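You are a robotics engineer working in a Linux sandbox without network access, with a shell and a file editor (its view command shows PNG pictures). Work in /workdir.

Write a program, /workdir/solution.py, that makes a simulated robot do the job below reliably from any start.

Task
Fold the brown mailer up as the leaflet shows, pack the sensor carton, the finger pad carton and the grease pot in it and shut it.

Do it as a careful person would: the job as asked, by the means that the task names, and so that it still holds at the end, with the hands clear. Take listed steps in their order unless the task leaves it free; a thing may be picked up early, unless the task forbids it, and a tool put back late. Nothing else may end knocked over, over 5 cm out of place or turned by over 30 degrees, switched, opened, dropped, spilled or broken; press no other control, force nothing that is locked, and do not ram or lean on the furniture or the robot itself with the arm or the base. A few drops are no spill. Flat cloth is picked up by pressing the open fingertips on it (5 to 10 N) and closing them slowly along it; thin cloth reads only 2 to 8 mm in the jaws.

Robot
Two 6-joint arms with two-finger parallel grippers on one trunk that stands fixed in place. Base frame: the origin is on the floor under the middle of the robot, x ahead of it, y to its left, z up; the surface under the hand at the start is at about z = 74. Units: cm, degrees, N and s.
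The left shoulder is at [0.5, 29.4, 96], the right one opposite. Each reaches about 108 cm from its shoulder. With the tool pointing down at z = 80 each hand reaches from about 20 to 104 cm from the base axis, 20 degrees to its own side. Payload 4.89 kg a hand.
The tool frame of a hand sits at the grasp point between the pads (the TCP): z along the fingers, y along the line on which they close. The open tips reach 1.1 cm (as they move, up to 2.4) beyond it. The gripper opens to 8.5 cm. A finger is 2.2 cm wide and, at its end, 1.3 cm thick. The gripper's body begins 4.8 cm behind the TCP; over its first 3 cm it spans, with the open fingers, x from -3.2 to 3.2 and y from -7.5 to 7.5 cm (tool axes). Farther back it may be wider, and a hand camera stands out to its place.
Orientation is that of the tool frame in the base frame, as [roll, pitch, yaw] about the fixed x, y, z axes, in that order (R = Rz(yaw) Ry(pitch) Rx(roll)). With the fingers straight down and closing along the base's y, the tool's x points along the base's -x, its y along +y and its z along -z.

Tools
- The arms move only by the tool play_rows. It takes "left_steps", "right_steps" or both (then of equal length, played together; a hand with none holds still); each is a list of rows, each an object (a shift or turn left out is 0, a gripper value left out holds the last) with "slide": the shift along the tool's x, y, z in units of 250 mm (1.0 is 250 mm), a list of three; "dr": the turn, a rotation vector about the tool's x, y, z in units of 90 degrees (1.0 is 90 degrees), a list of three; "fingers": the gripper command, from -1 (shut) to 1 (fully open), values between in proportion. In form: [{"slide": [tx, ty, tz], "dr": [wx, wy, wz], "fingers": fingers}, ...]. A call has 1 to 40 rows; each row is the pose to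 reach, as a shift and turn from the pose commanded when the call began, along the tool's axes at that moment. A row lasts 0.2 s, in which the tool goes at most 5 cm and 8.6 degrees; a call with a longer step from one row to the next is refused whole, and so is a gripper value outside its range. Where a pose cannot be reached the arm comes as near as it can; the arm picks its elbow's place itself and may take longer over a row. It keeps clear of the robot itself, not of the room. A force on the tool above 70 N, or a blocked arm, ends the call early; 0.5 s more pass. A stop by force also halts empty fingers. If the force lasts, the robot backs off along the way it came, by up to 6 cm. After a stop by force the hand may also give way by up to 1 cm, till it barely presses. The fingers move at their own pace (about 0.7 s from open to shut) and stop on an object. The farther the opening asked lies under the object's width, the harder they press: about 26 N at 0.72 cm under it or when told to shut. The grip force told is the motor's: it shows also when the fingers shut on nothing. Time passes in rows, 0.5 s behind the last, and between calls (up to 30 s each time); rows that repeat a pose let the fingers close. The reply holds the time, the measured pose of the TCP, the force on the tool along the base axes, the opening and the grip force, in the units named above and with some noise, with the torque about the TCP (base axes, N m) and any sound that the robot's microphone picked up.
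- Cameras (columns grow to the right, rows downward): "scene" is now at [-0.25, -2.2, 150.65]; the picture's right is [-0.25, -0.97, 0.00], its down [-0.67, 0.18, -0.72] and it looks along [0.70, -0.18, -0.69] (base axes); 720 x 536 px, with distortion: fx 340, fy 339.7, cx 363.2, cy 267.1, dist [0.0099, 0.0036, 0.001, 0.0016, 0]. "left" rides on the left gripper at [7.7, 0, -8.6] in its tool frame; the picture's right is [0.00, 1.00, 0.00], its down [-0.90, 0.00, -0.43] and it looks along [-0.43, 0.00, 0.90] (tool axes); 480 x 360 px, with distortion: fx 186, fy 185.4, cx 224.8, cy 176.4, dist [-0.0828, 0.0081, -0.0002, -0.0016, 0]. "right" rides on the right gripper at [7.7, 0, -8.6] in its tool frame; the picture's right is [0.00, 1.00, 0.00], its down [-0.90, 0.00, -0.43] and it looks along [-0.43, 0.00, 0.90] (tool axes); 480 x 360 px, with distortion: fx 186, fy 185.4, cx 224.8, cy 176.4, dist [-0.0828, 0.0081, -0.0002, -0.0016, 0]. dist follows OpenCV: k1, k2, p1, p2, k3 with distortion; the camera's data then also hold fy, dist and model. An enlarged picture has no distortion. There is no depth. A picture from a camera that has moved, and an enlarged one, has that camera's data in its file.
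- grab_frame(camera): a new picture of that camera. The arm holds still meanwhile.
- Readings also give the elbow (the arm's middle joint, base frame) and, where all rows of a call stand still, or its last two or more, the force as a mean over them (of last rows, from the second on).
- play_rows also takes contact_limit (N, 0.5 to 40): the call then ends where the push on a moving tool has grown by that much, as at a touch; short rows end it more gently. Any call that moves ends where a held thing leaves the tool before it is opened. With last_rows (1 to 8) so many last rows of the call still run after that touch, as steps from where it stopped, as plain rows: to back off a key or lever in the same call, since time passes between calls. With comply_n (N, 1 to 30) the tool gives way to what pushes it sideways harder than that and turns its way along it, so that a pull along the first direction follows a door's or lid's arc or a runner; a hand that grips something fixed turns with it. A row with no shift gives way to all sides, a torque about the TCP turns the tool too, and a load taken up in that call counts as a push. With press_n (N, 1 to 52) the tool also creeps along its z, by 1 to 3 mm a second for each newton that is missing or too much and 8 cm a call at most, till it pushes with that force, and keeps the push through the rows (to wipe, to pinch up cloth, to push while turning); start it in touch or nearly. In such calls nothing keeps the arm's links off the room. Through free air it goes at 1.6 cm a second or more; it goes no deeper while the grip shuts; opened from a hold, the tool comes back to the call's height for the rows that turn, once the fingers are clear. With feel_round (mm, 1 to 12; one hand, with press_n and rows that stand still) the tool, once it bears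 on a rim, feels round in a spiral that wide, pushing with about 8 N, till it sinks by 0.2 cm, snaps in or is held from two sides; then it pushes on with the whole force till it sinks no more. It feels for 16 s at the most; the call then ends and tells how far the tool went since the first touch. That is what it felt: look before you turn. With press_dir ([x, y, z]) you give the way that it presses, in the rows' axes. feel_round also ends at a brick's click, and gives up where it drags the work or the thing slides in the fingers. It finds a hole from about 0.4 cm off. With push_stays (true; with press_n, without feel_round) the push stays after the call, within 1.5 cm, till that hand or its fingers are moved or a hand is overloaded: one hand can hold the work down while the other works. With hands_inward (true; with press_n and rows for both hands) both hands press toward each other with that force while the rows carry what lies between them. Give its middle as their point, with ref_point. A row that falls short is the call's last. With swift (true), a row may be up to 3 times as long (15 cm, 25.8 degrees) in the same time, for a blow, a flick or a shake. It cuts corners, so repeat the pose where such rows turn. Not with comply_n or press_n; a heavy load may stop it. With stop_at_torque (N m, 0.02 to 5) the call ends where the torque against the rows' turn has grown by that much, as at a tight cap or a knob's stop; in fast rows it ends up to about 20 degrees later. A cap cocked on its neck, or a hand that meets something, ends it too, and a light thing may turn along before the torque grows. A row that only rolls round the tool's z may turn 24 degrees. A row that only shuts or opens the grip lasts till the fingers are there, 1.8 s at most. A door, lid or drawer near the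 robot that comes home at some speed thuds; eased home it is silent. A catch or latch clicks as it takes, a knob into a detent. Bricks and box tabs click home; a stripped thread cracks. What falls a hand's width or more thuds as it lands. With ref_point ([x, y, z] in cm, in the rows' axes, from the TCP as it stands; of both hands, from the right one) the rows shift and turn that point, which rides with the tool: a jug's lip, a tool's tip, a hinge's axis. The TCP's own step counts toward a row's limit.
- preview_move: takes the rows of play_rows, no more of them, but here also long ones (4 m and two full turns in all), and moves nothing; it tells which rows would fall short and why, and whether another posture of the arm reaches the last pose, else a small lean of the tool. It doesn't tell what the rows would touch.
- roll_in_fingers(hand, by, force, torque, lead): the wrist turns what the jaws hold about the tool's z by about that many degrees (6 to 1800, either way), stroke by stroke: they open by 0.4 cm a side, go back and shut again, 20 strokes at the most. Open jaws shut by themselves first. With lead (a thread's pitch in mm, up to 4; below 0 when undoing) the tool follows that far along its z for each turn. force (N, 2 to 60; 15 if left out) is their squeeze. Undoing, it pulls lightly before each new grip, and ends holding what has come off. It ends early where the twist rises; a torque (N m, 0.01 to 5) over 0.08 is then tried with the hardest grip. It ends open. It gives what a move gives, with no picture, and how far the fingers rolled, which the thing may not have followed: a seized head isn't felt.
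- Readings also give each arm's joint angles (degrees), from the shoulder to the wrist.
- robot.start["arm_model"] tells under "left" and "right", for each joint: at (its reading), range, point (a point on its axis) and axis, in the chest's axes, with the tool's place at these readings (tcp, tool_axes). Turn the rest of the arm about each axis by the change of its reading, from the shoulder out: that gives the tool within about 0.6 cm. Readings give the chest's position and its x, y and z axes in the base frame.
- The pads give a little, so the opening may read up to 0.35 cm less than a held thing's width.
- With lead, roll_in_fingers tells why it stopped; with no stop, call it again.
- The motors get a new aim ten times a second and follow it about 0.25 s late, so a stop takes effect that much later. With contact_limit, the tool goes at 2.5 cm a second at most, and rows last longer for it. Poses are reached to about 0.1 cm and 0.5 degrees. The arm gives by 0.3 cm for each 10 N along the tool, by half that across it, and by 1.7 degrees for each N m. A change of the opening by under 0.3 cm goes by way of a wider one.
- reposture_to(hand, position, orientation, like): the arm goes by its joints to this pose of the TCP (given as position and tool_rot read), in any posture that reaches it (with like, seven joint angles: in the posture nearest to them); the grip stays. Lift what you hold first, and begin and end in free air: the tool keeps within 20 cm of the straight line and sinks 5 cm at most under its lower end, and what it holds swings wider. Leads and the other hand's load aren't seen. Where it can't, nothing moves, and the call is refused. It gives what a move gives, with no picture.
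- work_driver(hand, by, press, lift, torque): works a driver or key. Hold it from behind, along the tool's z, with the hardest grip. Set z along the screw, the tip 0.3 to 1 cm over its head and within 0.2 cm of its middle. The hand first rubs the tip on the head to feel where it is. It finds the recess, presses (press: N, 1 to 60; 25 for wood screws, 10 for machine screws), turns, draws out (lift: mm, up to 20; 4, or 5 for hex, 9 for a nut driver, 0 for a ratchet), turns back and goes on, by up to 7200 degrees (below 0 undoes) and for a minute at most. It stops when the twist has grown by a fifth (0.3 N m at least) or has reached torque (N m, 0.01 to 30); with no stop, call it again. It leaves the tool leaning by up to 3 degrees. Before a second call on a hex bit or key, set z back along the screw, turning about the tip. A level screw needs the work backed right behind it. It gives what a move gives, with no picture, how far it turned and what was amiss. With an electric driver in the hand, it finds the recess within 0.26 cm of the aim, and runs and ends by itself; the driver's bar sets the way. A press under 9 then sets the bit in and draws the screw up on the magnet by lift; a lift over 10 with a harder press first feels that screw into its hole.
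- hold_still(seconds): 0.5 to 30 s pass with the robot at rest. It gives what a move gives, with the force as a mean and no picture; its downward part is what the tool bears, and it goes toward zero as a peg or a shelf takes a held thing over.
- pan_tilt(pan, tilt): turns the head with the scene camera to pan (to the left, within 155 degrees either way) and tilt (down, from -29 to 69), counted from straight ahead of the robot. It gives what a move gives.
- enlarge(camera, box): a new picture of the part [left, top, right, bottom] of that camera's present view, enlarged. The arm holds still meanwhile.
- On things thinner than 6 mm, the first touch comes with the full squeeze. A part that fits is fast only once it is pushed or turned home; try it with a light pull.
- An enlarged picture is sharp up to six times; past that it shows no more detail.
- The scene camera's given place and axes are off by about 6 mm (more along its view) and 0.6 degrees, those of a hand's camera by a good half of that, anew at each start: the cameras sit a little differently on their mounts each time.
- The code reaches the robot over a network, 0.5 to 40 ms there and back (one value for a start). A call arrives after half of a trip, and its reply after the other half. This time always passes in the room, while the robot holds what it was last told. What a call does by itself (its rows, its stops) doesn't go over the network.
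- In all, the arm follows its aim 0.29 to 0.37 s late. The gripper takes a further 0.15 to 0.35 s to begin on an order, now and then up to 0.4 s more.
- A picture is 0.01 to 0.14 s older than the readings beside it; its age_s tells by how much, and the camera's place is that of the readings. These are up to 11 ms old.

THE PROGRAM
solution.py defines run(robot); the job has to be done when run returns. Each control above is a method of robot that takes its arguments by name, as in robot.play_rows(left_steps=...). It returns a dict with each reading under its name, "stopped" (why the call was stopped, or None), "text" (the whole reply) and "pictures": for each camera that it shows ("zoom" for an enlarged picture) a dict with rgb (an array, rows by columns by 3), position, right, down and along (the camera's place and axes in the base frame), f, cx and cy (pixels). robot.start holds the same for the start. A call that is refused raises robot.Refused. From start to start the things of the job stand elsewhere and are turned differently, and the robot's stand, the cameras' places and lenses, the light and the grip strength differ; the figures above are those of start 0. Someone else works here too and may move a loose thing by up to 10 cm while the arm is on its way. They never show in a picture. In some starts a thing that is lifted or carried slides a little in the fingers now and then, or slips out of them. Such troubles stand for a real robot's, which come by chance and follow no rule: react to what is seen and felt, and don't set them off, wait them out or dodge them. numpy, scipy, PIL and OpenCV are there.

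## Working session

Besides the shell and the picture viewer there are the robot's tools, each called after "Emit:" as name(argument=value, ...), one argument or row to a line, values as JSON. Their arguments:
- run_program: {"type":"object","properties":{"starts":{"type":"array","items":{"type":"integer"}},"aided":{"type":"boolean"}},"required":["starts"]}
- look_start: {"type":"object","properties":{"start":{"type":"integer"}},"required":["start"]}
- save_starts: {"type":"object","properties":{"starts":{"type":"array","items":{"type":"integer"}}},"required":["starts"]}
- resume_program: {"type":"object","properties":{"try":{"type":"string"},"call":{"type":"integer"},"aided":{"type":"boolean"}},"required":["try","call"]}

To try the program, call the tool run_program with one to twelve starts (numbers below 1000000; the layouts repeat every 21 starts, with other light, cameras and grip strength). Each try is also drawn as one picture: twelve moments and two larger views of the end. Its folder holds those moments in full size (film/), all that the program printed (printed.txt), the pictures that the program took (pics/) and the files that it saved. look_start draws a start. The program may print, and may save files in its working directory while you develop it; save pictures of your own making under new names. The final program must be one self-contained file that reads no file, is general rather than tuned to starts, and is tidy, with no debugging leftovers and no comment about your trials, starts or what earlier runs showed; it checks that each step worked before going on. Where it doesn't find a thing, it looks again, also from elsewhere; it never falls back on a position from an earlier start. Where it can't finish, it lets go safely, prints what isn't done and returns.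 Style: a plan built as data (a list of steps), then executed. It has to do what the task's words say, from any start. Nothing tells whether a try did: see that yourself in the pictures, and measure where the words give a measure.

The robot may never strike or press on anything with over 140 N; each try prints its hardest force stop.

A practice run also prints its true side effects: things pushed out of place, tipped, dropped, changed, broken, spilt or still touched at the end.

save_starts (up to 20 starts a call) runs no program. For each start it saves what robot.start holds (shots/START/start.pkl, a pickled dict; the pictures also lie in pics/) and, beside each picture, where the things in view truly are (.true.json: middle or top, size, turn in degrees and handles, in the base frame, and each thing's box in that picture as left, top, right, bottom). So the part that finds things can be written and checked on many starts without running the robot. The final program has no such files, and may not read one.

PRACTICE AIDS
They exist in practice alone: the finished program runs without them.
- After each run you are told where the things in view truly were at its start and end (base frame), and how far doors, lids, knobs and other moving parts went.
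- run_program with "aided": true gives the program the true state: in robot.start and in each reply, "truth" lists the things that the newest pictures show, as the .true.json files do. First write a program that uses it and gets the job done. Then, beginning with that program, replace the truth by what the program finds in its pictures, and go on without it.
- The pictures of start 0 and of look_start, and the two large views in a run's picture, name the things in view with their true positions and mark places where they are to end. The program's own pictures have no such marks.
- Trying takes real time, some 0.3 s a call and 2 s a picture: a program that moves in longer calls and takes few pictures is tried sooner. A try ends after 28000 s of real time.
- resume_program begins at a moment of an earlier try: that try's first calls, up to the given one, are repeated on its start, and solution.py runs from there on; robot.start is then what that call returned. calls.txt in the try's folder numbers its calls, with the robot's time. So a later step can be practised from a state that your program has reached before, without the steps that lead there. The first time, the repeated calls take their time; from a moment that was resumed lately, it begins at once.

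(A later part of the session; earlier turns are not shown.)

Emit:
run_program(
  starts=[169,172,176,179,180,182,185,188,168,170,171,173],
  aided=true,
)

```text
start 169: the program ran to its end; ended at 983 s after 401 calls; force stops 0; side effects: none; picture: runs/050_start169/film.png
truly, at the start (base frame, cm): brown mailer middle [79.1, -15.7, 74.1], turned -148.0 degrees; sensor carton middle [98.4, -2.7, 75.1], turned -44.0 degrees; brown mailer inside top [79.3, -16.1, 74.2], turned -148.0 degrees; finger pad carton middle [104.3, -12.3, 75.0], turned -82.0 degrees; grease pot middle [59.4, -43.9, 75.2], turned -5.0 degrees; brown mailer right lid wing middle [78.6, -34.2, 74.1], turned to 0.0 degrees (shut 90.0, open 0.0); brown mailer right back ear middle [73.7, -28.0, 74.1], turned to 0.0 degrees (shut 90.0, open 0.0); brown mailer right inner wall middle [64.4, -24.9, 74.1], turned to -0.0 degrees (shut 90.0, open 0.0); brown mailer right wall top middle [66.7, -23.4, 74.1], turned to -0.0 degrees (shut 90.0, open 0.0); brown mailer right outer wall middle [69.1, -21.9, 74.1], turned to -0.0 degrees (shut 90.0, open 0.0); brown mailer lid middle [87.2, -28.7, 74.1], turned to -0.0 degrees (shut 90.0, open 0.0); brown mailer right front ear middle [65.7, -15.2, 74.1], turned to -0.0 degrees (shut 90.0, open 0.0); brown mailer back wall middle [83.2, -22.3, 74.1], turned to -0.0 degrees (shut 90.0, open 0.0); brown mailer tuck flap middle [91.0, -34.9, 74.1], turned to -0.0 degrees (shut 90.0, open 0.0); brown mailer front wall middle [75.0, -9.2, 74.1], turned to 0.0 degrees (shut 90.0, open 0.0); mailer leaflet middle [105.0, -43.2, 87.3], turned -143.0 degrees
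truly, at the end (base frame, cm): brown mailer middle [64.3, -26.9, 74.1], turned -105.0 degrees; brown mailer right wall top middle [61.9, -35.5, 79.3], turned to 89.2 degrees (shut 90.0, open 0.0); brown mailer right lid wing middle [61.9, -34.9, 77.3], turned to 88.8 degrees (shut 90.0, open 0.0); brown mailer right outer wall middle [61.8, -35.7, 76.7], turned to 89.5 degrees (shut 90.0, open 0.0); brown mailer right inner wall middle [62.0, -35.2, 76.8], turned to 90.0 degrees (shut 90.0, open 0.0); brown mailer lid middle [64.2, -26.9, 79.2], turned to 89.9 degrees (shut 90.0, open 0.0); brown mailer tuck flap middle [59.5, -25.6, 76.8], turned to 89.7 degrees (shut 90.0, open 0.0); brown mailer front wall middle [59.3, -25.6, 76.7], turned to 89.0 degrees (shut 90.0, open 0.0); shallow arm cover middle [73.5, 52.3, 76.3], turned -135.0 degrees; brown mailer back wall middle [69.1, -28.3, 76.7], turned to 91.5 degrees (shut 90.0, open 0.0); brown mailer left wall top middle [66.6, -18.4, 79.3], turned to 91.0 degrees (shut 90.0, open 0.0)
truly, parts that move: brown mailer right lid wing turns from 90 (shut) to 0 (open) degrees: 0 at the start, 0 to 149.7 on the way, 88.8 at the end; brown mailer right back ear turns from 90 (shut) to 0 (open) degrees: 0 at the start, -38.4 to 148.3 on the way, 89.5 at the end; brown mailer right inner wall turns from 90 (shut) to 0 (open) degrees: -0 at the start, -48.6 to 105.4 on the way, 90 at the end; brown mailer right wall top turns from 90 (shut) to 0 (open) degrees: -0 at the start, -0 to 111.2 on the way, 89.2 at the end; brown mailer right outer wall turns from 90 (shut) to 0 (open) degrees: -0 at the start, -0.2 to 89.7 on the way, 89.5 at the end; brown mailer lid turns from 90 (shut) to 0 (open) degrees: -0 at the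 start, -70.8 to 90 on the way, 89.9 at the end; brown mailer right front ear turns from 90 (shut) to 0 (open) degrees: -0 at the start, -61.7 to 159 on the way, 89.4 at the end; brown mailer back wall turns from 90 (shut) to 0 (open) degrees: -0 at the start, -0 to 160.4 on the way, 91.5 at the end
The mailer is folded, packed and shut.

start 172: the program ran to its end; ended at 973 s after 406 calls; force stops 0; side effects: none; picture: runs/050_start172/film.png
truly, at the start (base frame, cm): brown mailer middle [80.6, -10.5, 74.1], turned 150.0 degrees; sensor carton middle [88.0, 6.5, 75.1], turned 83.0 degrees; brown mailer inside top [80.4, -10.8, 74.2], turned 150.0 degrees; finger pad carton middle [105.9, 11.0, 75.0], turned -135.0 degrees; grease pot middle [69.5, -39.4, 75.2], turned 157.0 degrees; brown mailer tuck flap middle [69.5, -30.1, 74.1], turned to -0.0 degrees (shut 90.0, open 0.0); brown mailer right lid wing middle [64.1, -18.9, 74.1], turned to 0.0 degrees (shut 90.0, open 0.0); brown mailer lid middle [73.1, -23.8, 74.1], turned to -0.0 degrees (shut 90.0, open 0.0); brown mailer right inner wall middle [65.6, -1.9, 74.1], turned to -0.0 degrees (shut 90.0, open 0.0); brown mailer right front ear middle [74.7, 1.5, 74.1], turned to -0.0 degrees (shut 90.0, open 0.0); brown mailer left lid wing middle [81.8, -28.9, 74.1], turned to 0.0 degrees (shut 90.0, open 0.0); brown mailer right wall top middle [68.0, -3.3, 74.1], turned to -0.0 degrees (shut 90.0, open 0.0); brown mailer right back ear middle [67.3, -11.6, 74.1], turned to 0.0 degrees (shut 90.0, open 0.0); brown mailer back wall middle [76.8, -17.2, 74.1], turned to -0.0 degrees (shut 90.0, open 0.0); brown mailer right outer wall middle [70.4, -4.7, 74.1], turned to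 -0.0 degrees (shut 90.0, open 0.0); brown mailer left back ear middle [86.5, -22.5, 74.1], turned to 0.0 degrees (shut 90.0, open 0.0)
truly, at the end (base frame, cm): brown mailer middle [63.9, -18.3, 74.1], turned -104.0 degrees; brown mailer right wall top middle [61.7, -26.9, 79.3], turned to 88.5 degrees (shut 90.0, open 0.0); brown mailer right outer wall middle [61.6, -27.1, 76.7], turned to 89.5 degrees (shut 90.0, open 0.0); brown mailer right lid wing middle [61.7, -26.3, 77.2], turned to 88.8 degrees (shut 90.0, open 0.0); brown mailer right inner wall middle [61.8, -26.6, 76.8], turned to 90.7 degrees (shut 90.0, open 0.0); brown mailer lid middle [63.8, -18.3, 79.1], turned to 90.3 degrees (shut 90.0, open 0.0); brown mailer front wall middle [58.9, -17.0, 76.7], turned to 89.0 degrees (shut 90.0, open 0.0); brown mailer tuck flap middle [59.1, -17.1, 76.7], turned to 89.2 degrees (shut 90.0, open 0.0)
truly, parts that move: brown mailer tuck flap turns from 90 (shut) to 0 (open) degrees: -0 at the start, -3.3 to 139.2 on the way, 89.2 at the end; brown mailer right lid wing turns from 90 (shut) to 0 (open) degrees: 0 at the start, 0 to 143.6 on the way, 88.8 at the end; brown mailer lid turns from 90 (shut) to 0 (open) degrees: -0 at the start, -72.2 to 90.7 on the way, 90.3 at the end; brown mailer right inner wall turns from 90 (shut) to 0 (open) degrees: -0 at the start, -29.5 to 104.9 on the way, 90.7 at the end; brown mailer right front ear turns from 90 (shut) to 0 (open) degrees: -0 at the start, -50.4 to 157 on the way, 89.4 at the end; brown mailer left lid wing turns from 90 (shut) to 0 (open) degrees: 0 at the start, 0 to 144.8 on the way, 88.8 at the end; brown mailer right wall top turns from 90 (shut) to 0 (open) degrees: -0 at the start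, -0 to 96 on the way, 88.5 at the end; brown mailer right back ear turns from 90 (shut) to 0 (open) degrees: 0 at the start, -41.3 to 149.4 on the way, 89.5 at the end
The finger pad carton has slipped from the fingers.
The mailer is folded, packed and shut.

start 176: the program ran to its end; ended at 950 s after 405 calls; force stops 0; side effects: none; picture: runs/050_start176/film.png
truly, at the start (base frame, cm): brown mailer middle [72.0, -1.6, 74.1], turned -114.0 degrees; sensor carton middle [91.4, -0.9, 75.3], turned 163.0 degrees; brown mailer inside top [72.4, -1.7, 74.2], turned -114.0 degrees; finger pad carton middle [97.3, 21.5, 75.0], turned -96.0 degrees; grease pot middle [44.4, -16.5, 75.2], turned -28.0 degrees; brown mailer right inner wall middle [64.9, -17.3, 74.1], turned to -0.0 degrees (shut 90.0, open 0.0); brown mailer right wall top middle [66.0, -14.8, 74.1], turned to -0.0 degrees (shut 90.0, open 0.0); brown mailer right outer wall middle [67.2, -12.2, 74.1], turned to -0.0 degrees (shut 90.0, open 0.0); brown mailer right front ear middle [60.6, -8.5, 74.1], turned to -0.0 degrees (shut 90.0, open 0.0); brown mailer right back ear middle [74.3, -14.7, 74.1], turned to 0.0 degrees (shut 90.0, open 0.0); brown mailer right lid wing middle [81.9, -17.2, 74.1], turned to 0.0 degrees (shut 90.0, open 0.0); brown mailer front wall middle [65.0, 1.6, 74.1], turned to -0.0 degrees (shut 90.0, open 0.0); brown mailer back wall middle [79.0, -4.7, 74.1], turned to -0.0 degrees (shut 90.0, open 0.0); brown mailer left front ear middle [69.7, 11.6, 74.1], turned to -0.0 degrees (shut 90.0, open 0.0); brown mailer lid middle [85.9, -7.9, 74.1], turned to -0.0 degrees (shut 90.0, open 0.0); brown mailer left inner wall middle [79.2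, 14.2, 74.1], turned to -0.0 degrees (shut 90.0, open 0.0)
truly, at the end (base frame, cm): brown mailer middle [61.3, -11.3, 74.1], turned -99.0 degrees; shallow arm cover middle [66.5, 66.5, 76.3], turned -135.0 degrees; brown mailer right wall top middle [60.0, -20.0, 79.3], turned to 89.9 degrees (shut 90.0, open 0.0); masking tape middle [74.5, -62.7, 75.2], turned -135.0 degrees; brown mailer right outer wall middle [60.0, -20.3, 76.7], turned to 89.5 degrees (shut 90.0, open 0.0); brown mailer right lid wing middle [59.9, -19.4, 77.4], turned to 88.7 degrees (shut 90.0, open 0.0); brown mailer right inner wall middle [60.0, -19.8, 76.8], turned to 89.3 degrees (shut 90.0, open 0.0)
truly, parts that move: brown mailer right inner wall turns from 90 (shut) to 0 (open) degrees: -0 at the start, -60.5 to 99.6 on the way, 89.3 at the end; brown mailer right wall top turns from 90 (shut) to 0 (open) degrees: -0 at the start, -0 to 125 on the way, 89.9 at the end; brown mailer right outer wall turns from 90 (shut) to 0 (open) degrees: -0 at the start, -0.3 to 89.5 on the way, 89.5 at the end; brown mailer right front ear turns from 90 (shut) to 0 (open) degrees: -0 at the start, -66.5 to 161.2 on the way, 89.4 at the end; brown mailer right back ear turns from 90 (shut) to 0 (open) degrees: 0 at the start, -41.7 to 152.1 on the way, 89.5 at the end; brown mailer right lid wing turns from 90 (shut) to 0 (open) degrees: 0 at the start, 0 to 145.2 on the way, 88.7 at the end; brown mailer front wall turns from 90 (shut) to 0 (open) degrees: -0 at the start, -0 to 159.5 on the way, 89 at the end; brown mailer back wall turns from 90 (shut) to 0 (open) degrees: -0 at the start, -0 to 162 on the way, 91.5 at the end
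The finger pad carton has slipped from the fingers.
The mailer is folded, packed and shut.

start 179: the program ran to its end; ended at 535 s after 220 calls; force stops 1, the hardest at 70 N; side effects: none; picture: runs/050_start179/film.png
truly, at the start (base frame, cm): brown mailer middle [60.6, 52.3, 74.1], turned 95.0 degrees; sensor carton middle [54.8, 79.3, 75.1], turned 178.0 degrees; brown mailer inside top [60.2, 52.2, 74.2], turned 95.0 degrees; finger pad carton middle [44.1, 76.5, 75.0], turned -173.0 degrees; grease pot middle [56.7, 16.7, 75.2], turned 169.0 degrees; brown mailer lid middle [45.4, 51.0, 74.1], turned to -0.0 degrees (shut 90.0, open 0.0); brown mailer tuck flap middle [38.2, 50.5, 74.1], turned to -0.0 degrees (shut 90.0, open 0.0); brown mailer back wall middle [53.0, 51.6, 74.1], turned to -0.0 degrees (shut 90.0, open 0.0); brown mailer right lid wing middle [44.4, 61.2, 74.1], turned to 0.0 degrees (shut 90.0, open 0.0); brown mailer left lid wing middle [46.1, 40.9, 74.1], turned to 0.0 degrees (shut 90.0, open 0.0); brown mailer right back ear middle [52.3, 62.7, 74.1], turned to 0.0 degrees (shut 90.0, open 0.0); brown mailer left back ear middle [54.0, 40.6, 74.1], turned to 0.0 degrees (shut 90.0, open 0.0); brown mailer right outer wall middle [59.7, 63.9, 74.1], turned to -0.0 degrees (shut 90.0, open 0.0); brown mailer left outer wall middle [61.6, 40.6, 74.1], turned to -0.0 degrees (shut 90.0, open 0.0); brown mailer right wall top middle [59.5, 66.7, 74.1], turned to -0.0 degrees (shut 90.0, open 0.0); brown mailer left wall top middle [61.8, 37.8, 74.1], turned to -0.0 degrees (shut 90.0, open 0.0)
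truly, at the end (base frame, cm): brown mailer middle [46.4, 29.2, 74.1], turned -75.0 degrees; sensor carton middle [54.8, 79.3, 75.1], turned 178.0 degrees; brown mailer inside top [46.7, 29.3, 74.2], turned -75.0 degrees; grease pot middle [78.2, 13.5, 75.2], turned 167.0 degrees; brown mailer left lid wing middle [53.0, 41.4, 81.9], turned to 0.3 degrees (shut 90.0, open 0.0); brown mailer tuck flap middle [55.9, 31.7, 89.0], turned to -8.0 degrees (shut 90.0, open 0.0); brown mailer left back ear middle [50.5, 41.7, 75.4], turned to 0.7 degrees (shut 90.0, open 0.0); brown mailer lid middle [55.6, 31.6, 81.8], turned to 59.0 degrees (shut 90.0, open 0.0); brown mailer left inner wall middle [41.9, 45.9, 74.1], turned to 0.0 degrees (shut 90.0, open 0.0); brown mailer left wall top middle [42.6, 43.2, 74.1], turned to 0.9 degrees (shut 90.0, open 0.0); brown mailer left outer wall middle [43.4, 40.5, 74.1], turned to 0.0 degrees (shut 90.0, open 0.0); brown mailer left front ear middle [36.2, 37.9, 74.2], turned to 0.9 degrees (shut 90.0, open 0.0); brown mailer back wall middle [53.4, 31.1, 75.5], turned to 31.2 degrees (shut 90.0, open 0.0); brown mailer right lid wing middle [58.2, 21.8, 81.9], turned to 0.1 degrees (shut 90.0, open 0.0); brown mailer front wall middle [38.9, 27.2, 74.2], turned to 1.3 degrees (shut 90.0, open 0.0); brown mailer right back ear middle [56.1, 20.3, 75.4], turned to 0.0 degrees (shut 90.0, open 0.0)
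truly, parts that move: brown mailer lid turns from 90 (shut) to 0 (open) degrees: -0 at the start, -0 to 100.9 on the way, 59 at the end; brown mailer tuck flap turns from 90 (shut) to 0 (open) degrees: -0 at the start, -57.8 to 138 on the way, -8 at the end; brown mailer back wall turns from 90 (shut) to 0 (open) degrees: -0 at the start, -0 to 84.6 on the way, 31.2 at the end; brown mailer right lid wing turns from 90 (shut) to 0 (open) degrees: 0 at the start, 0 to 0.1 on the way, 0.1 at the end; brown mailer left lid wing turns from 90 (shut) to 0 (open) degrees: 0 at the start, 0 to 0.3 on the way, 0.3 at the end; brown mailer right back ear turns from 90 (shut) to 0 (open) degrees: 0 at the start, 0 to 0.1 on the way, 0 at the end; brown mailer left back ear turns from 90 (shut) to 0 (open) degrees: 0 at the start, 0 to 0.8 on the way, 0.7 at the end; brown mailer right outer wall turns from 90 (shut) to 0 (open) degrees: -0 at the start, -0.1 to 0.1 on the way, 0.1 at the end
Trying to raise the back wall: the back wall is not seen where it should stand.
Trying to raise the back wall: the back wall is not seen where it should stand.
Trying to raise the back wall: the back wall is not seen where it should stand.
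Trying to raise the back wall: the back wall is not seen where it should stand.
Not done: raise the back wall; raise the front wall; fold the right ears in; fold the left ears in; raise and crease the left side wall; lock the left side wall; raise and crease the right side wall; lock the right side wall; see that both side walls hold; pack the sensor carton at the right end; pack the finger pad carton at the left end; pack the grease pot between them; see that all is packed; fold the lid's wings and tuck flap; shut the lid; square the front wall

start 180: the program ran to its end; ended at 887 s after 378 calls; force stops 0; side effects: none; picture: runs/050_start180/film.png
truly, at the start (base frame, cm): brown mailer middle [64.6, 37.9, 74.1], turned -114.0 degrees; sensor carton middle [54.9, 72.5, 75.1], turned 137.0 degrees; brown mailer inside top [65.0, 37.7, 74.2], turned -114.0 degrees; finger pad carton middle [81.7, 70.7, 75.0], turned -57.0 degrees; grease pot middle [69.2, 6.8, 75.2], turned -130.0 degrees; brown mailer right inner wall middle [57.5, 22.1, 74.1], turned to -0.0 degrees (shut 90.0, open 0.0); brown mailer left front ear middle [62.3, 51.1, 74.1], turned to -0.0 degrees (shut 90.0, open 0.0); brown mailer right wall top middle [58.6, 24.7, 74.1], turned to -0.0 degrees (shut 90.0, open 0.0); brown mailer right outer wall middle [59.8, 27.2, 74.1], turned to -0.0 degrees (shut 90.0, open 0.0); brown mailer right back ear middle [66.9, 24.7, 74.1], turned to 0.0 degrees (shut 90.0, open 0.0); brown mailer front wall middle [57.6, 41.1, 74.1], turned to 0.0 degrees (shut 90.0, open 0.0); brown mailer left outer wall middle [69.4, 48.5, 74.1], turned to -0.0 degrees (shut 90.0, open 0.0); brown mailer left wall top middle [70.6, 51.1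, 74.1], turned to -0.0 degrees (shut 90.0, open 0.0); brown mailer right lid wing middle [74.5, 22.3, 74.1], turned to 0.0 degrees (shut 90.0, open 0.0); brown mailer left inner wall middle [71.7, 53.6, 74.1], turned to -0.0 degrees (shut 90.0, open 0.0); brown mailer right front ear middle [53.2, 30.9, 74.1], turned to -0.0 degrees (shut 90.0, open 0.0)
truly, at the end (base frame, cm): brown mailer middle [61.3, 27.2, 74.1], turned -76.0 degrees; brown mailer left wall top middle [59.1, 35.8, 79.3], turned to 93.5 degrees (shut 90.0, open 0.0); brown mailer left front ear middle [56.3, 35.1, 76.6], turned to 89.4 degrees (shut 90.0, open 0.0); brown mailer left lid wing middle [59.1, 35.2, 77.4], turned to 88.7 degrees (shut 90.0, open 0.0); brown mailer left outer wall middle [59.0, 36.1, 76.7], turned to 89.5 degrees (shut 90.0, open 0.0); brown mailer left inner wall middle [59.2, 35.6, 76.7], turned to 85.7 degrees (shut 90.0, open 0.0); brown mailer lid middle [61.3, 27.2, 79.3], turned to 88.4 degrees (shut 90.0, open 0.0); brown mailer tuck flap middle [56.5, 26.0, 77.0], turned to 91.2 degrees (shut 90.0, open 0.0); brown mailer front wall middle [56.3, 26.0, 76.7], turned to 89.0 degrees (shut 90.0, open 0.0); brown mailer back wall middle [66.2, 28.5, 76.7], turned to 91.5 degrees (shut 90.0, open 0.0); brown mailer right wall top middle [63.5, 18.6, 79.3], turned to 92.5 degrees (shut 90.0, open 0.0); brown mailer right lid wing middle [63.2, 19.2, 77.4], turned to 88.7 degrees (shut 90.0, open 0.0); brown mailer right front ear middle [60.7, 17.9, 76.6], turned to 89.4 degrees (shut 90.0, open 0.0); brown mailer right inner wall middle [63.4, 18.9, 76.8], turned to 86.7 degrees (shut 90.0, open 0.0); brown mailer right outer wall middle [63.6, 18.4, 76.7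], turned to 89.5 degrees (shut 90.0, open 0.0)
truly, parts that move: brown mailer right inner wall turns from 90 (shut) to 0 (open) degrees: -0 at the start, -54.5 to 106.1 on the way, 86.7 at the end; brown mailer left front ear turns from 90 (shut) to 0 (open) degrees: -0 at the start, -64.3 to 156.5 on the way, 89.4 at the end; brown mailer right wall top turns from 90 (shut) to 0 (open) degrees: -0 at the start, -0 to 113.5 on the way, 92.5 at the end; brown mailer right outer wall turns from 90 (shut) to 0 (open) degrees: -0 at the start, -0.2 to 90.5 on the way, 89.5 at the end; brown mailer right back ear turns from 90 (shut) to 0 (open) degrees: 0 at the start, -72.4 to 152.5 on the way, 89.5 at the end; brown mailer front wall turns from 90 (shut) to 0 (open) degrees: 0 at the start, 0 to 158.9 on the way, 89 at the end; brown mailer left outer wall turns from 90 (shut) to 0 (open) degrees: -0 at the start, -0.2 to 89.9 on the way, 89.5 at the end; brown mailer left wall top turns from 90 (shut) to 0 (open) degrees: -0 at the start, -0 to 106.5 on the way, 93.5 at the end
The mailer is folded, packed and shut.

start 182: the program ran to its end; ended at 914 s after 386 calls; force stops 0; side effects: none; picture: runs/050_start182/film.png
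truly, at the start (base frame, cm): brown mailer middle [50.6, 44.7, 74.1], turned -107.0 degrees; sensor carton middle [64.1, 62.1, 75.1], turned 71.0 degrees; brown mailer inside top [50.9, 44.6, 74.2], turned -107.0 degrees; finger pad carton middle [40.8, 73.7, 75.0], turned 44.0 degrees; grease pot middle [60.9, 19.1, 75.2], turned 0.0 degrees; brown mailer left front ear middle [46.6, 57.5, 74.1], turned to -0.0 degrees (shut 90.0, open 0.0); brown mailer left outer wall middle [54.0, 55.9, 74.1], turned to 0.0 degrees (shut 90.0, open 0.0); brown mailer left wall top middle [54.8, 58.6, 74.1], turned to -0.0 degrees (shut 90.0, open 0.0); brown mailer front wall middle [43.2, 47.0, 74.1], turned to 0.0 degrees (shut 90.0, open 0.0); brown mailer left inner wall middle [55.6, 61.3, 74.1], turned to -0.0 degrees (shut 90.0, open 0.0); brown mailer right inner wall middle [45.5, 28.2, 74.1], turned to -0.0 degrees (shut 90.0, open 0.0); brown mailer left back ear middle [61.0, 53.1, 74.1], turned to 0.0 degrees (shut 90.0, open 0.0); brown mailer right wall top middle [46.3, 30.8, 74.1], turned to -0.0 degrees (shut 90.0, open 0.0); brown mailer back wall middle [57.9, 42.5, 74.1], turned to 0.0 degrees (shut 90.0, open 0.0); brown mailer right front ear middle [40.1, 36.4, 74.1], turned to -0.0 degrees (shut 90.0, open 0.0); brown mailer right back ear middle [54.5, 32.0, 74.1], turned to 0.0 degrees (shut 90.0, open 0.0)
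truly, at the end (base frame, cm): brown mailer middle [46.5, 30.0, 74.1], turned -71.0 degrees; sensor carton middle [48.5, 25.0, 75.3], turned 107.0 degrees; finger pad carton middle [45.0, 35.2, 75.2], turned 109.0 degrees; brown mailer left wall top middle [43.7, 38.4, 79.3], turned to 96.5 degrees (shut 90.0, open 0.0); brown mailer left lid wing middle [43.7, 37.9, 77.2], turned to 88.8 degrees (shut 90.0, open 0.0); brown mailer left outer wall middle [43.6, 38.7, 76.7], turned to 89.5 degrees (shut 90.0, open 0.0); brown mailer left inner wall middle [43.7, 38.2, 76.7], turned to 82.7 degrees (shut 90.0, open 0.0); brown mailer lid middle [46.5, 30.0, 79.1], turned to 90.7 degrees (shut 90.0, open 0.0); brown mailer back wall middle [51.3, 31.7, 76.7], turned to 91.5 degrees (shut 90.0, open 0.0); brown mailer tuck flap middle [41.8, 28.5, 76.6], turned to 88.8 degrees (shut 90.0, open 0.0); brown mailer front wall middle [41.6, 28.4, 76.7], turned to 89.0 degrees (shut 90.0, open 0.0); brown mailer right wall top middle [49.3, 21.6, 79.3], turned to 90.1 degrees (shut 90.0, open 0.0); brown mailer right lid wing middle [49.1, 22.2, 77.2], turned to 88.8 degrees (shut 90.0, open 0.0); brown mailer right back ear middle [52.0, 22.6, 76.5], turned to 89.5 degrees (shut 90.0, open 0.0); brown mailer right inner wall middle [49.3, 21.9, 76.8], turned to 89.1 degrees (shut 90.0, open 0.0); brown mailer right outer wall middle [49.4, 21.4, 76.7], turned to 89.5 degrees (shut 90.0, open 0.0)
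truly, parts that move: brown mailer left front ear turns from 90 (shut) to 0 (open) degrees: -0 at the start, -64.2 to 159.8 on the way, 89.4 at the end; brown mailer left outer wall turns from 90 (shut) to 0 (open) degrees: 0 at the start, -0.3 to 89.7 on the way, 89.5 at the end; brown mailer left wall top turns from 90 (shut) to 0 (open) degrees: -0 at the start, -0 to 118.8 on the way, 96.5 at the end; brown mailer front wall turns from 90 (shut) to 0 (open) degrees: 0 at the start, 0 to 158.9 on the way, 89 at the end; brown mailer left inner wall turns from 90 (shut) to 0 (open) degrees: -0 at the start, -54.8 to 105.5 on the way, 82.7 at the end; brown mailer right inner wall turns from 90 (shut) to 0 (open) degrees: -0 at the start, -43.8 to 97 on the way, 89.1 at the end; brown mailer left back ear turns from 90 (shut) to 0 (open) degrees: 0 at the start, -41.7 to 153.7 on the way, 89.5 at the end; brown mailer right wall top turns from 90 (shut) to 0 (open) degrees: -0 at the start, -0 to 109.4 on the way, 90.1 at the end
The mailer is folded, packed and shut.

start 185: the program ran to its end; ended at 929 s after 397 calls; force stops 0; side effects: none; picture: runs/050_start185/film.png
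truly, at the start (base frame, cm): brown mailer middle [49.6, 46.0, 74.1], turned 27.0 degrees; sensor carton middle [47.1, 81.9, 75.1], turned -106.0 degrees; brown mailer inside top [49.5, 46.3, 74.2], turned 27.0 degrees; finger pad carton middle [60.7, 73.9, 75.0], turned 139.0 degrees; grease pot middle [40.0, 24.4, 75.2], turned -58.0 degrees; brown mailer right lid wing middle [51.7, 64.3, 74.1], turned to 0.0 degrees (shut 90.0, open 0.0); brown mailer lid middle [42.7, 59.6, 74.1], turned to -0.0 degrees (shut 90.0, open 0.0); brown mailer tuck flap middle [39.5, 66.1, 74.1], turned to -0.0 degrees (shut 90.0, open 0.0); brown mailer right back ear middle [56.1, 57.7, 74.1], turned to 0.0 degrees (shut 90.0, open 0.0); brown mailer back wall middle [46.2, 52.8, 74.1], turned to -0.0 degrees (shut 90.0, open 0.0); brown mailer left lid wing middle [33.6, 55.2, 74.1], turned to 0.0 degrees (shut 90.0, open 0.0); brown mailer right outer wall middle [60.1, 51.2, 74.1], turned to -0.0 degrees (shut 90.0, open 0.0); brown mailer right wall top middle [62.6, 52.5, 74.1], turned to -0.0 degrees (shut 90.0, open 0.0); brown mailer right inner wall middle [65.1, 53.8, 74.1], turned to -0.0 degrees (shut 90.0, open 0.0); brown mailer left back ear middle [36.4, 47.7, 74.1], turned to 0.0 degrees (shut 90.0, open 0.0); brown mailer right front ear middle [62.9, 44.2, 74.1], turned to -0.0 degrees (shut 90.0, open 0.0)
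truly, at the end (base frame, cm): brown mailer middle [46.4, 28.1, 74.1], turned -76.0 degrees; sensor carton middle [47.9, 23.0, 75.3], turned -76.0 degrees; brown mailer inside top [46.8, 28.2, 74.2], turned -76.0 degrees; finger pad carton middle [45.5, 33.4, 75.2], turned 104.0 degrees; grease pot middle [46.9, 28.3, 75.4], turned -32.0 degrees; brown mailer left lid wing middle [48.6, 37.3, 84.7], turned to 88.1 degrees (shut 90.0, open 0.0); brown mailer tuck flap middle [53.0, 29.8, 91.3], turned to 21.2 degrees (shut 90.0, open 0.0); brown mailer left wall top middle [44.2, 36.7, 79.3], turned to 89.0 degrees (shut 90.0, open 0.0); brown mailer lid middle [52.5, 29.7, 84.2], turned to -9.5 degrees (shut 90.0, open 0.0); brown mailer left outer wall middle [44.1, 37.0, 76.7], turned to 89.4 degrees (shut 90.0, open 0.0); brown mailer left inner wall middle [44.3, 36.5, 76.8], turned to 90.2 degrees (shut 90.0, open 0.0); brown mailer left front ear middle [41.2, 35.9, 76.7], turned to 89.4 degrees (shut 90.0, open 0.0); brown mailer back wall middle [51.4, 29.4, 76.7], turned to 88.1 degrees (shut 90.0, open 0.0); brown mailer right lid wing middle [52.8, 21.0, 84.7], turned to 81.8 degrees (shut 90.0, open 0.0); brown mailer front wall middle [41.2, 26.8, 76.7], turned to 84.7 degrees (shut 90.0, open 0.0); brown mailer right wall top middle [48.6, 19.5, 79.3], turned to 89.7 degrees (shut 90.0, open 0.0)
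truly, parts that move: brown mailer right lid wing turns from 90 (shut) to 0 (open) degrees: 0 at the start, 0 to 138.5 on the way, 81.8 at the end; brown mailer lid turns from 90 (shut) to 0 (open) degrees: -0 at the start, -74 to 7.2 on the way, -9.5 at the end; brown mailer tuck flap turns from 90 (shut) to 0 (open) degrees: -0 at the start, -2.4 to 138.8 on the way, 21.2 at the end; brown mailer right back ear turns from 90 (shut) to 0 (open) degrees: 0 at the start, -77.6 to 153.7 on the way, 89.4 at the end; brown mailer back wall turns from 90 (shut) to 0 (open) degrees: -0 at the start, -0 to 163.1 on the way, 88.1 at the end; brown mailer left lid wing turns from 90 (shut) to 0 (open) degrees: 0 at the start, 0 to 148.4 on the way, 88.1 at the end; brown mailer right outer wall turns from 90 (shut) to 0 (open) degrees: -0 at the start, -0.3 to 90.1 on the way, 89.4 at the end; brown mailer right wall top turns from 90 (shut) to 0 (open) degrees: -0 at the start, -0 to 109.5 on the way, 89.7 at the end
The finger pad carton has slipped from the fingers.
Trying to fold the lid's wings and tuck flap: the hand does not hold the mailer down.
Trying to fold the lid's wings and tuck flap: the arms cannot take that way.
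Trying to fold the lid's wings and tuck flap: a pose was out of reach.
Trying to fold the lid's wings and tuck flap: a pose was out of reach.
Not done: fold the lid's wings and tuck flap; shut the lid; square the front wall

start 188: the program ran to its end; ended at 976 s after 414 calls; force stops 0; side effects: none; picture: runs/050_start188/film.png
truly, at the start (base frame, cm): brown mailer middle [64.6, -10.8, 74.1], turned -139.0 degrees; sensor carton middle [91.7, 11.7, 75.1], turned 118.0 degrees; brown mailer inside top [64.8, -11.1, 74.2], turned -139.0 degrees; finger pad carton middle [89.4, -2.0, 75.0], turned 8.0 degrees; grease pot middle [62.2, -35.2, 75.2], turned 171.0 degrees; brown mailer right lid wing middle [66.9, -29.1, 74.1], turned to 0.0 degrees (shut 90.0, open 0.0); brown mailer tuck flap middle [79.2, -27.9, 74.1], turned to -0.0 degrees (shut 90.0, open 0.0); brown mailer right back ear middle [61.1, -23.7, 74.1], turned to 0.0 degrees (shut 90.0, open 0.0); brown mailer lid middle [74.5, -22.4, 74.1], turned to -0.0 degrees (shut 90.0, open 0.0); mailer leaflet middle [93.5, -39.0, 87.3], turned -128.0 degrees; brown mailer back wall middle [69.6, -16.6, 74.1], turned to -0.0 degrees (shut 90.0, open 0.0); brown mailer right wall top middle [53.5, -20.2, 74.1], turned to -0.0 degrees (shut 90.0, open 0.0); brown mailer right outer wall middle [55.7, -18.4, 74.1], turned to -0.0 degrees (shut 90.0, open 0.0); brown mailer right inner wall middle [51.4, -22.0, 74.1], turned to -0.0 degrees (shut 90.0, open 0.0); brown mailer left lid wing middle [82.3, -15.9, 74.1], turned to 0.0 degrees (shut 90.0, open 0.0); brown mailer left front ear middle [68.0, 2.1, 74.1], turned to -0.0 degrees (shut 90.0, open 0.0)
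truly, at the end (base frame, cm): brown mailer middle [53.2, -26.0, 74.1], turned -103.0 degrees; brown mailer right wall top middle [51.1, -34.6, 79.3], turned to 91.3 degrees (shut 90.0, open 0.0); brown mailer right lid wing middle [51.1, -34.0, 77.4], turned to 88.7 degrees (shut 90.0, open 0.0); brown mailer right outer wall middle [51.1, -34.9, 76.7], turned to 89.5 degrees (shut 90.0, open 0.0); brown mailer right inner wall middle [51.2, -34.4, 76.8], turned to 87.9 degrees (shut 90.0, open 0.0); brown mailer lid middle [53.1, -26.0, 79.3], turned to 88.8 degrees (shut 90.0, open 0.0); shallow arm cover middle [66.5, 59.4, 76.3], turned -135.0 degrees; brown mailer tuck flap middle [48.3, -24.9, 77.0], turned to 90.7 degrees (shut 90.0, open 0.0); brown mailer back wall middle [58.0, -27.2, 76.7], turned to 91.5 degrees (shut 90.0, open 0.0); brown mailer front wall middle [48.1, -24.8, 76.7], turned to 89.0 degrees (shut 90.0, open 0.0); brown mailer left wall top middle [55.2, -17.4, 79.3], turned to 91.1 degrees (shut 90.0, open 0.0); brown mailer left lid wing middle [54.9, -17.9, 77.4], turned to 88.7 degrees (shut 90.0, open 0.0); brown mailer left inner wall middle [55.1, -17.6, 76.8], turned to 88.1 degrees (shut 90.0, open 0.0); brown mailer left front ear middle [52.3, -16.7, 76.6], turned to 89.4 degrees (shut 90.0, open 0.0); brown mailer left outer wall middle [55.2, -17.1, 76.7], turned to 89.5 degrees (shut 90.0, open 0.0); masking tape middle [74.5, -69.8, 75.2], turned -135.0 degrees
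truly, parts that move: brown mailer right lid wing turns from 90 (shut) to 0 (open) degrees: 0 at the start, 0 to 139.6 on the way, 88.7 at the end; brown mailer tuck flap turns from 90 (shut) to 0 (open) degrees: -0 at the start, -3.7 to 139.9 on the way, 90.7 at the end; brown mailer right back ear turns from 90 (shut) to 0 (open) degrees: 0 at the start, -74.8 to 151 on the way, 89.5 at the end; brown mailer lid turns from 90 (shut) to 0 (open) degrees: -0 at the start, -73.5 to 88.9 on the way, 88.8 at the end; brown mailer back wall turns from 90 (shut) to 0 (open) degrees: -0 at the start, -0 to 162.1 on the way, 91.5 at the end; brown mailer right wall top turns from 90 (shut) to 0 (open) degrees: -0 at the start, -0 to 104.5 on the way, 91.3 at the end; brown mailer right outer wall turns from 90 (shut) to 0 (open) degrees: -0 at the start, -0.3 to 90.5 on the way, 89.5 at the end; brown mailer right inner wall turns from 90 (shut) to 0 (open) degrees: -0 at the start, -36.1 to 105.8 on the way, 87.9 at the end
The grease pot has slipped from the fingers.
The mailer is folded, packed and shut.

start 168: the program ran to its end; ended at 988 s after 423 calls; force stops 0; side effects: none; picture: runs/050_start168/film.png
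truly, at the start (base frame, cm): brown mailer middle [76.9, -23.5, 74.1], turned 18.0 degrees; sensor carton middle [96.7, 7.2, 75.1], turned 80.0 degrees; brown mailer inside top [76.8, -23.1, 74.2], turned 18.0 degrees; finger pad carton middle [100.7, -6.7, 75.0], turned -49.0 degrees; grease pot middle [56.5, -39.6, 75.2], turned 38.0 degrees; brown mailer left front ear middle [68.7, -34.0, 74.1], turned to -0.0 degrees (shut 90.0, open 0.0); brown mailer left inner wall middle [60.4, -28.8, 74.1], turned to -0.0 degrees (shut 90.0, open 0.0); brown mailer left wall top middle [63.1, -27.9, 74.1], turned to -0.0 degrees (shut 90.0, open 0.0); brown mailer left outer wall middle [65.7, -27.1, 74.1], turned to -0.0 degrees (shut 90.0, open 0.0); brown mailer front wall middle [79.2, -30.8, 74.1], turned to 0.0 degrees (shut 90.0, open 0.0); masking tape middle [81.5, -69.8, 75.2], turned -135.0 degrees; brown mailer left back ear middle [64.1, -19.7, 74.1], turned to 0.0 degrees (shut 90.0, open 0.0); brown mailer tuck flap middle [69.9, -2.0, 74.1], turned to -0.0 degrees (shut 90.0, open 0.0); brown mailer left lid wing middle [62.5, -11.9, 74.1], turned to 0.0 degrees (shut 90.0, open 0.0); brown mailer back wall middle [74.5, -16.1, 74.1], turned to -0.0 degrees (shut 90.0, open 0.0); brown mailer lid middle [72.2, -8.9, 74.1], turned to -0.0 degrees (shut 90.0, open 0.0)
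truly, at the end (base frame, cm): brown mailer middle [60.4, -26.6, 74.1], turned -102.0 degrees; brown mailer right wall top middle [58.5, -35.2, 79.3], turned to 89.1 degrees (shut 90.0, open 0.0); brown mailer right lid wing middle [58.5, -34.6, 77.3], turned to 88.8 degrees (shut 90.0, open 0.0); brown mailer right outer wall middle [58.5, -35.5, 76.7], turned to 89.5 degrees (shut 90.0, open 0.0); brown mailer right inner wall middle [58.6, -35.0, 76.8], turned to 90.1 degrees (shut 90.0, open 0.0); brown mailer lid middle [60.4, -26.6, 79.2], turned to 89.2 degrees (shut 90.0, open 0.0); brown mailer tuck flap middle [55.5, -25.5, 76.9], turned to 90.3 degrees (shut 90.0, open 0.0); brown mailer front wall middle [55.3, -25.5, 76.7], turned to 89.0 degrees (shut 90.0, open 0.0); brown mailer back wall middle [65.3, -27.6, 76.7], turned to 91.5 degrees (shut 90.0, open 0.0); shallow arm cover middle [73.5, 59.4, 76.3], turned -135.0 degrees; brown mailer left wall top middle [62.2, -17.9, 79.3], turned to 88.9 degrees (shut 90.0, open 0.0); brown mailer left lid wing middle [62.0, -18.4, 77.3], turned to 88.8 degrees (shut 90.0, open 0.0); brown mailer left front ear middle [59.4, -17.3, 76.6], turned to 89.4 degrees (shut 90.0, open 0.0); brown mailer left inner wall middle [62.2, -18.2, 76.8], turned to 90.3 degrees (shut 90.0, open 0.0)
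truly, parts that move: brown mailer left front ear turns from 90 (shut) to 0 (open) degrees: -0 at the start, -63.3 to 154.5 on the way, 89.4 at the end; brown mailer left inner wall turns from 90 (shut) to 0 (open) degrees: -0 at the start, -48.7 to 105.8 on the way, 90.3 at the end; brown mailer left wall top turns from 90 (shut) to 0 (open) degrees: -0 at the start, -0 to 103.7 on the way, 88.9 at the end; brown mailer left outer wall turns from 90 (shut) to 0 (open) degrees: -0 at the start, -0.3 to 90.3 on the way, 89.5 at the end; brown mailer front wall turns from 90 (shut) to 0 (open) degrees: 0 at the start, 0 to 158.6 on the way, 89 at the end; brown mailer left back ear turns from 90 (shut) to 0 (open) degrees: 0 at the start, -73.5 to 155.3 on the way, 89.5 at the end; brown mailer tuck flap turns from 90 (shut) to 0 (open) degrees: -0 at the start, -1.6 to 139.7 on the way, 90.3 at the end; brown mailer left lid wing turns from 90 (shut) to 0 (open) degrees: 0 at the start, 0 to 142.9 on the way, 88.8 at the end
The mailer is folded, packed and shut.

start 170: the program ran to its end; ended at 930 s after 383 calls; force stops 0; side effects: none; picture: runs/050_start170/film.png
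truly, at the start (base frame, cm): brown mailer middle [55.6, 56.0, 74.1], turned -136.0 degrees; sensor carton middle [47.3, 74.8, 75.1], turned 6.0 degrees; brown mailer inside top [55.9, 55.8, 74.2], turned -136.0 degrees; finger pad carton middle [59.7, 80.1, 75.0], turned 99.0 degrees; grease pot middle [47.0, 13.1, 75.2], turned -55.0 degrees; brown mailer right inner wall middle [43.1, 44.1, 74.1], turned to -0.0 degrees (shut 90.0, open 0.0); brown mailer right wall top middle [45.1, 46.0, 74.1], turned to -0.0 degrees (shut 90.0, open 0.0); brown mailer right outer wall middle [47.2, 48.0, 74.1], turned to -0.0 degrees (shut 90.0, open 0.0); brown mailer right front ear middle [42.4, 53.9, 74.1], turned to -0.0 degrees (shut 90.0, open 0.0); brown mailer right back ear middle [52.8, 43.0, 74.1], turned to 0.0 degrees (shut 90.0, open 0.0); brown mailer right lid wing middle [58.9, 37.8, 74.1], turned to 0.0 degrees (shut 90.0, open 0.0); brown mailer front wall middle [50.4, 61.6, 74.1], turned to 0.0 degrees (shut 90.0, open 0.0); brown mailer back wall middle [61.0, 50.5, 74.1], turned to -0.0 degrees (shut 90.0, open 0.0); brown mailer lid middle [66.2, 45.0, 74.1], turned to -0.0 degrees (shut 90.0, open 0.0); brown mailer left outer wall middle [64.1, 64.1, 74.1], turned to -0.0 degrees (shut 90.0, open 0.0); brown mailer left front ear middle [58.4, 69.1, 74.1], turned to -0.0 degrees (shut 90.0, open 0.0)
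truly, at the end (base frame, cm): brown mailer middle [52.6, 22.9, 74.1], turned -77.0 degrees; sensor carton middle [54.0, 18.2, 75.3], turned -77.0 degrees; finger pad carton middle [51.5, 29.1, 75.2], turned 103.0 degrees; grease pot middle [52.9, 23.8, 75.4], turned -11.0 degrees; brown mailer left lid wing middle [50.4, 30.9, 80.7], turned to 87.8 degrees (shut 90.0, open 0.0); brown mailer left wall top middle [50.6, 31.5, 79.3], turned to 91.3 degrees (shut 90.0, open 0.0); brown mailer left outer wall middle [50.6, 31.7, 76.7], turned to 89.5 degrees (shut 90.0, open 0.0); brown mailer left inner wall middle [50.7, 31.2, 76.8], turned to 87.9 degrees (shut 90.0, open 0.0); brown mailer left front ear middle [47.9, 30.9, 76.5], turned to 89.5 degrees (shut 90.0, open 0.0); brown mailer tuck flap middle [47.6, 21.7, 83.9], turned to 63.3 degrees (shut 90.0, open 0.0); brown mailer lid middle [53.5, 23.1, 82.2], turned to 53.6 degrees (shut 90.0, open 0.0); brown mailer back wall middle [57.5, 24.0, 76.7], turned to 91.5 degrees (shut 90.0, open 0.0); brown mailer front wall middle [47.7, 21.7, 76.7], turned to 91.5 degrees (shut 90.0, open 0.0); brown mailer right lid wing middle [54.2, 14.7, 80.7], turned to 87.7 degrees (shut 90.0, open 0.0); brown mailer right wall top middle [54.7, 14.2, 79.3], turned to 90.6 degrees (shut 90.0, open 0.0)
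truly, parts that move: brown mailer right inner wall turns from 90 (shut) to 0 (open) degrees: -0 at the start, -46.2 to 93.4 on the way, 88.5 at the end; brown mailer right wall top turns from 90 (shut) to 0 (open) degrees: -0 at the start, -0 to 112.2 on the way, 90.6 at the end; brown mailer right outer wall turns from 90 (shut) to 0 (open) degrees: -0 at the start, -0.3 to 90.4 on the way, 89.5 at the end; brown mailer right front ear turns from 90 (shut) to 0 (open) degrees: -0 at the start, -51 to 161.2 on the way, 89.9 at the end; brown mailer right back ear turns from 90 (shut) to 0 (open) degrees: 0 at the start, -70 to 153.4 on the way, 89.5 at the end; brown mailer right lid wing turns from 90 (shut) to 0 (open) degrees: 0 at the start, 0 to 142.9 on the way, 87.7 at the end; brown mailer front wall turns from 90 (shut) to 0 (open) degrees: 0 at the start, 0 to 155.3 on the way, 91.5 at the end; brown mailer back wall turns from 90 (shut) to 0 (open) degrees: -0 at the start, -0 to 160.5 on the way, 91.5 at the end
The mailer is folded, packed and shut.

start 171: the program ran to its end; ended at 1021 s after 437 calls; force stops 1, the hardest at 70 N; side effects: none; picture: runs/050_start171/film.png
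truly, at the start (base frame, cm): brown mailer middle [81.5, -19.0, 74.1], turned 43.0 degrees; sensor carton middle [86.6, 11.0, 75.1], turned 0.0 degrees; brown mailer inside top [81.2, -18.7, 74.2], turned 43.0 degrees; finger pad carton middle [91.8, 2.5, 75.0], turned -129.0 degrees; grease pot middle [47.0, -21.2, 75.2], turned 103.0 degrees; brown mailer left inner wall middle [68.9, -30.8, 74.1], turned to -0.0 degrees (shut 90.0, open 0.0); brown mailer left wall top middle [70.9, -28.9, 74.1], turned to -0.0 degrees (shut 90.0, open 0.0); brown mailer left front ear middle [78.6, -32.0, 74.1], turned to -0.0 degrees (shut 90.0, open 0.0); brown mailer left outer wall middle [72.9, -27.0, 74.1], turned to -0.0 degrees (shut 90.0, open 0.0); brown mailer left back ear middle [68.2, -21.0, 74.1], turned to 0.0 degrees (shut 90.0, open 0.0); brown mailer front wall middle [86.7, -24.6, 74.1], turned to 0.0 degrees (shut 90.0, open 0.0); mailer leaflet middle [99.8, -36.2, 87.3], turned -136.0 degrees; brown mailer tuck flap middle [66.0, -2.5, 74.1], turned to -0.0 degrees (shut 90.0, open 0.0); brown mailer left lid wing middle [63.5, -14.7, 74.1], turned to 0.0 degrees (shut 90.0, open 0.0); brown mailer back wall middle [76.2, -13.4, 74.1], turned to -0.0 degrees (shut 90.0, open 0.0); masking tape middle [78.0, -66.3, 75.2], turned -135.0 degrees
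truly, at the end (base frame, cm): brown mailer middle [58.8, -21.8, 74.1], turned -103.0 degrees; brown mailer right wall top middle [56.8, -30.5, 79.3], turned to 88.4 degrees (shut 90.0, open 0.0); brown mailer right outer wall middle [56.8, -30.7, 76.7], turned to 89.5 degrees (shut 90.0, open 0.0); brown mailer right lid wing middle [56.9, -29.9, 77.2], turned to 88.8 degrees (shut 90.0, open 0.0); brown mailer right inner wall middle [56.9, -30.2, 76.8], turned to 90.8 degrees (shut 90.0, open 0.0); shallow arm cover middle [70.0, 62.9, 76.3], turned -135.0 degrees; brown mailer lid middle [58.8, -21.8, 79.1], turned to 90.4 degrees (shut 90.0, open 0.0); brown mailer tuck flap middle [54.0, -20.7, 76.7], turned to 89.2 degrees (shut 90.0, open 0.0); brown mailer front wall middle [53.8, -20.7, 76.7], turned to 89.0 degrees (shut 90.0, open 0.0); brown mailer back wall middle [63.7, -22.9, 76.7], turned to 91.5 degrees (shut 90.0, open 0.0)
truly, parts that move: brown mailer left inner wall turns from 90 (shut) to 0 (open) degrees: -0 at the start, -47.4 to 96 on the way, 85.4 at the end; brown mailer left wall top turns from 90 (shut) to 0 (open) degrees: -0 at the start, -0.1 to 104.3 on the way, 93.8 at the end; brown mailer left front ear turns from 90 (shut) to 0 (open) degrees: -0 at the start, -70.7 to 159.1 on the way, 89.4 at the end; brown mailer left outer wall turns from 90 (shut) to 0 (open) degrees: -0 at the start, -0.3 to 90.3 on the way, 89.5 at the end; brown mailer left back ear turns from 90 (shut) to 0 (open) degrees: 0 at the start, -72.4 to 155.9 on the way, 89.5 at the end; brown mailer front wall turns from 90 (shut) to 0 (open) degrees: 0 at the start, 0 to 160.8 on the way, 89 at the end; brown mailer tuck flap turns from 90 (shut) to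 0 (open) degrees: -0 at the start, -2.4 to 138.3 on the way, 89.2 at the end; brown mailer left lid wing turns from 90 (shut) to 0 (open) degrees: 0 at the start, 0 to 146 on the way, 88.8 at the end
Trying to raise the front wall: stopped in row 6 (right hand): the force on the tool passed its limit at 70 N (the readings are from after the stop); the commanded pose is now the measured one.
The mailer is folded, packed and shut.

start 173: the program ran to its end; ended at 936 s after 393 calls; force stops 0; side effects: none; picture: runs/050_start173/film.png
truly, at the start (base frame, cm): brown mailer middle [71.0, -1.5, 74.1], turned -126.0 degrees; sensor carton middle [86.0, 23.7, 75.1], turned -8.0 degrees; brown mailer inside top [71.3, -1.7, 74.2], turned -126.0 degrees; finger pad carton middle [95.9, 13.9, 75.0], turned 74.0 degrees; grease pot middle [49.4, -12.4, 75.2], turned -27.0 degrees; brown mailer right inner wall middle [60.7, -15.4, 74.1], turned to -0.0 degrees (shut 90.0, open 0.0); brown mailer left front ear middle [71.5, 11.9, 74.1], turned to -0.0 degrees (shut 90.0, open 0.0); brown mailer right wall top middle [62.3, -13.1, 74.1], turned to -0.0 degrees (shut 90.0, open 0.0); brown mailer right back ear middle [70.4, -14.8, 74.1], turned to 0.0 degrees (shut 90.0, open 0.0); brown mailer right outer wall middle [64.0, -10.9, 74.1], turned to -0.0 degrees (shut 90.0, open 0.0); brown mailer right lid wing middle [77.3, -18.8, 74.1], turned to 0.0 degrees (shut 90.0, open 0.0); brown mailer left inner wall middle [81.2, 12.4, 74.1], turned to -0.0 degrees (shut 90.0, open 0.0); brown mailer left wall top middle [79.6, 10.2, 74.1], turned to -0.0 degrees (shut 90.0, open 0.0); brown mailer right front ear middle [58.3, -5.9, 74.1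], turned to -0.0 degrees (shut 90.0, open 0.0); brown mailer left outer wall middle [77.9, 8.0, 74.1], turned to -0.0 degrees (shut 90.0, open 0.0); brown mailer front wall middle [64.8, 3.1, 74.1], turned to 0.0 degrees (shut 90.0, open 0.0)
truly, at the end (base frame, cm): brown mailer middle [61.6, -10.0, 74.1], turned -100.0 degrees; shallow arm cover middle [66.5, 66.5, 76.3], turned -135.0 degrees; masking tape middle [74.5, -62.7, 75.2], turned -135.0 degrees; brown mailer right wall top middle [60.0, -18.8, 79.3], turned to 89.1 degrees (shut 90.0, open 0.0); brown mailer right outer wall middle [60.0, -19.0, 76.7], turned to 89.5 degrees (shut 90.0, open 0.0); brown mailer right lid wing middle [60.0, -18.2, 77.3], turned to 88.8 degrees (shut 90.0, open 0.0); brown mailer right inner wall middle [60.1, -18.5, 76.8], turned to 90.1 degrees (shut 90.0, open 0.0)
truly, parts that move: brown mailer right inner wall turns from 90 (shut) to 0 (open) degrees: -0 at the start, -41.3 to 106.2 on the way, 90.1 at the end; brown mailer left front ear turns from 90 (shut) to 0 (open) degrees: -0 at the start, -57.5 to 162.3 on the way, 89.4 at the end; brown mailer right wall top turns from 90 (shut) to 0 (open) degrees: -0 at the start, -0 to 102.2 on the way, 89.1 at the end; brown mailer right back ear turns from 90 (shut) to 0 (open) degrees: 0 at the start, -41.2 to 150 on the way, 89.5 at the end; brown mailer right outer wall turns from 90 (shut) to 0 (open) degrees: -0 at the start, -0.3 to 89.7 on the way, 89.5 at the end; brown mailer right lid wing turns from 90 (shut) to 0 (open) degrees: 0 at the start, 0 to 142.8 on the way, 88.8 at the end; brown mailer left inner wall turns from 90 (shut) to 0 (open) degrees: -0 at the start, -50.5 to 105.2 on the way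, 87.1 at the end; brown mailer left wall top turns from 90 (shut) to 0 (open) degrees: -0 at the start, -0 to 109.1 on the way, 92.1 at the end
The mailer is folded, packed and shut.
```

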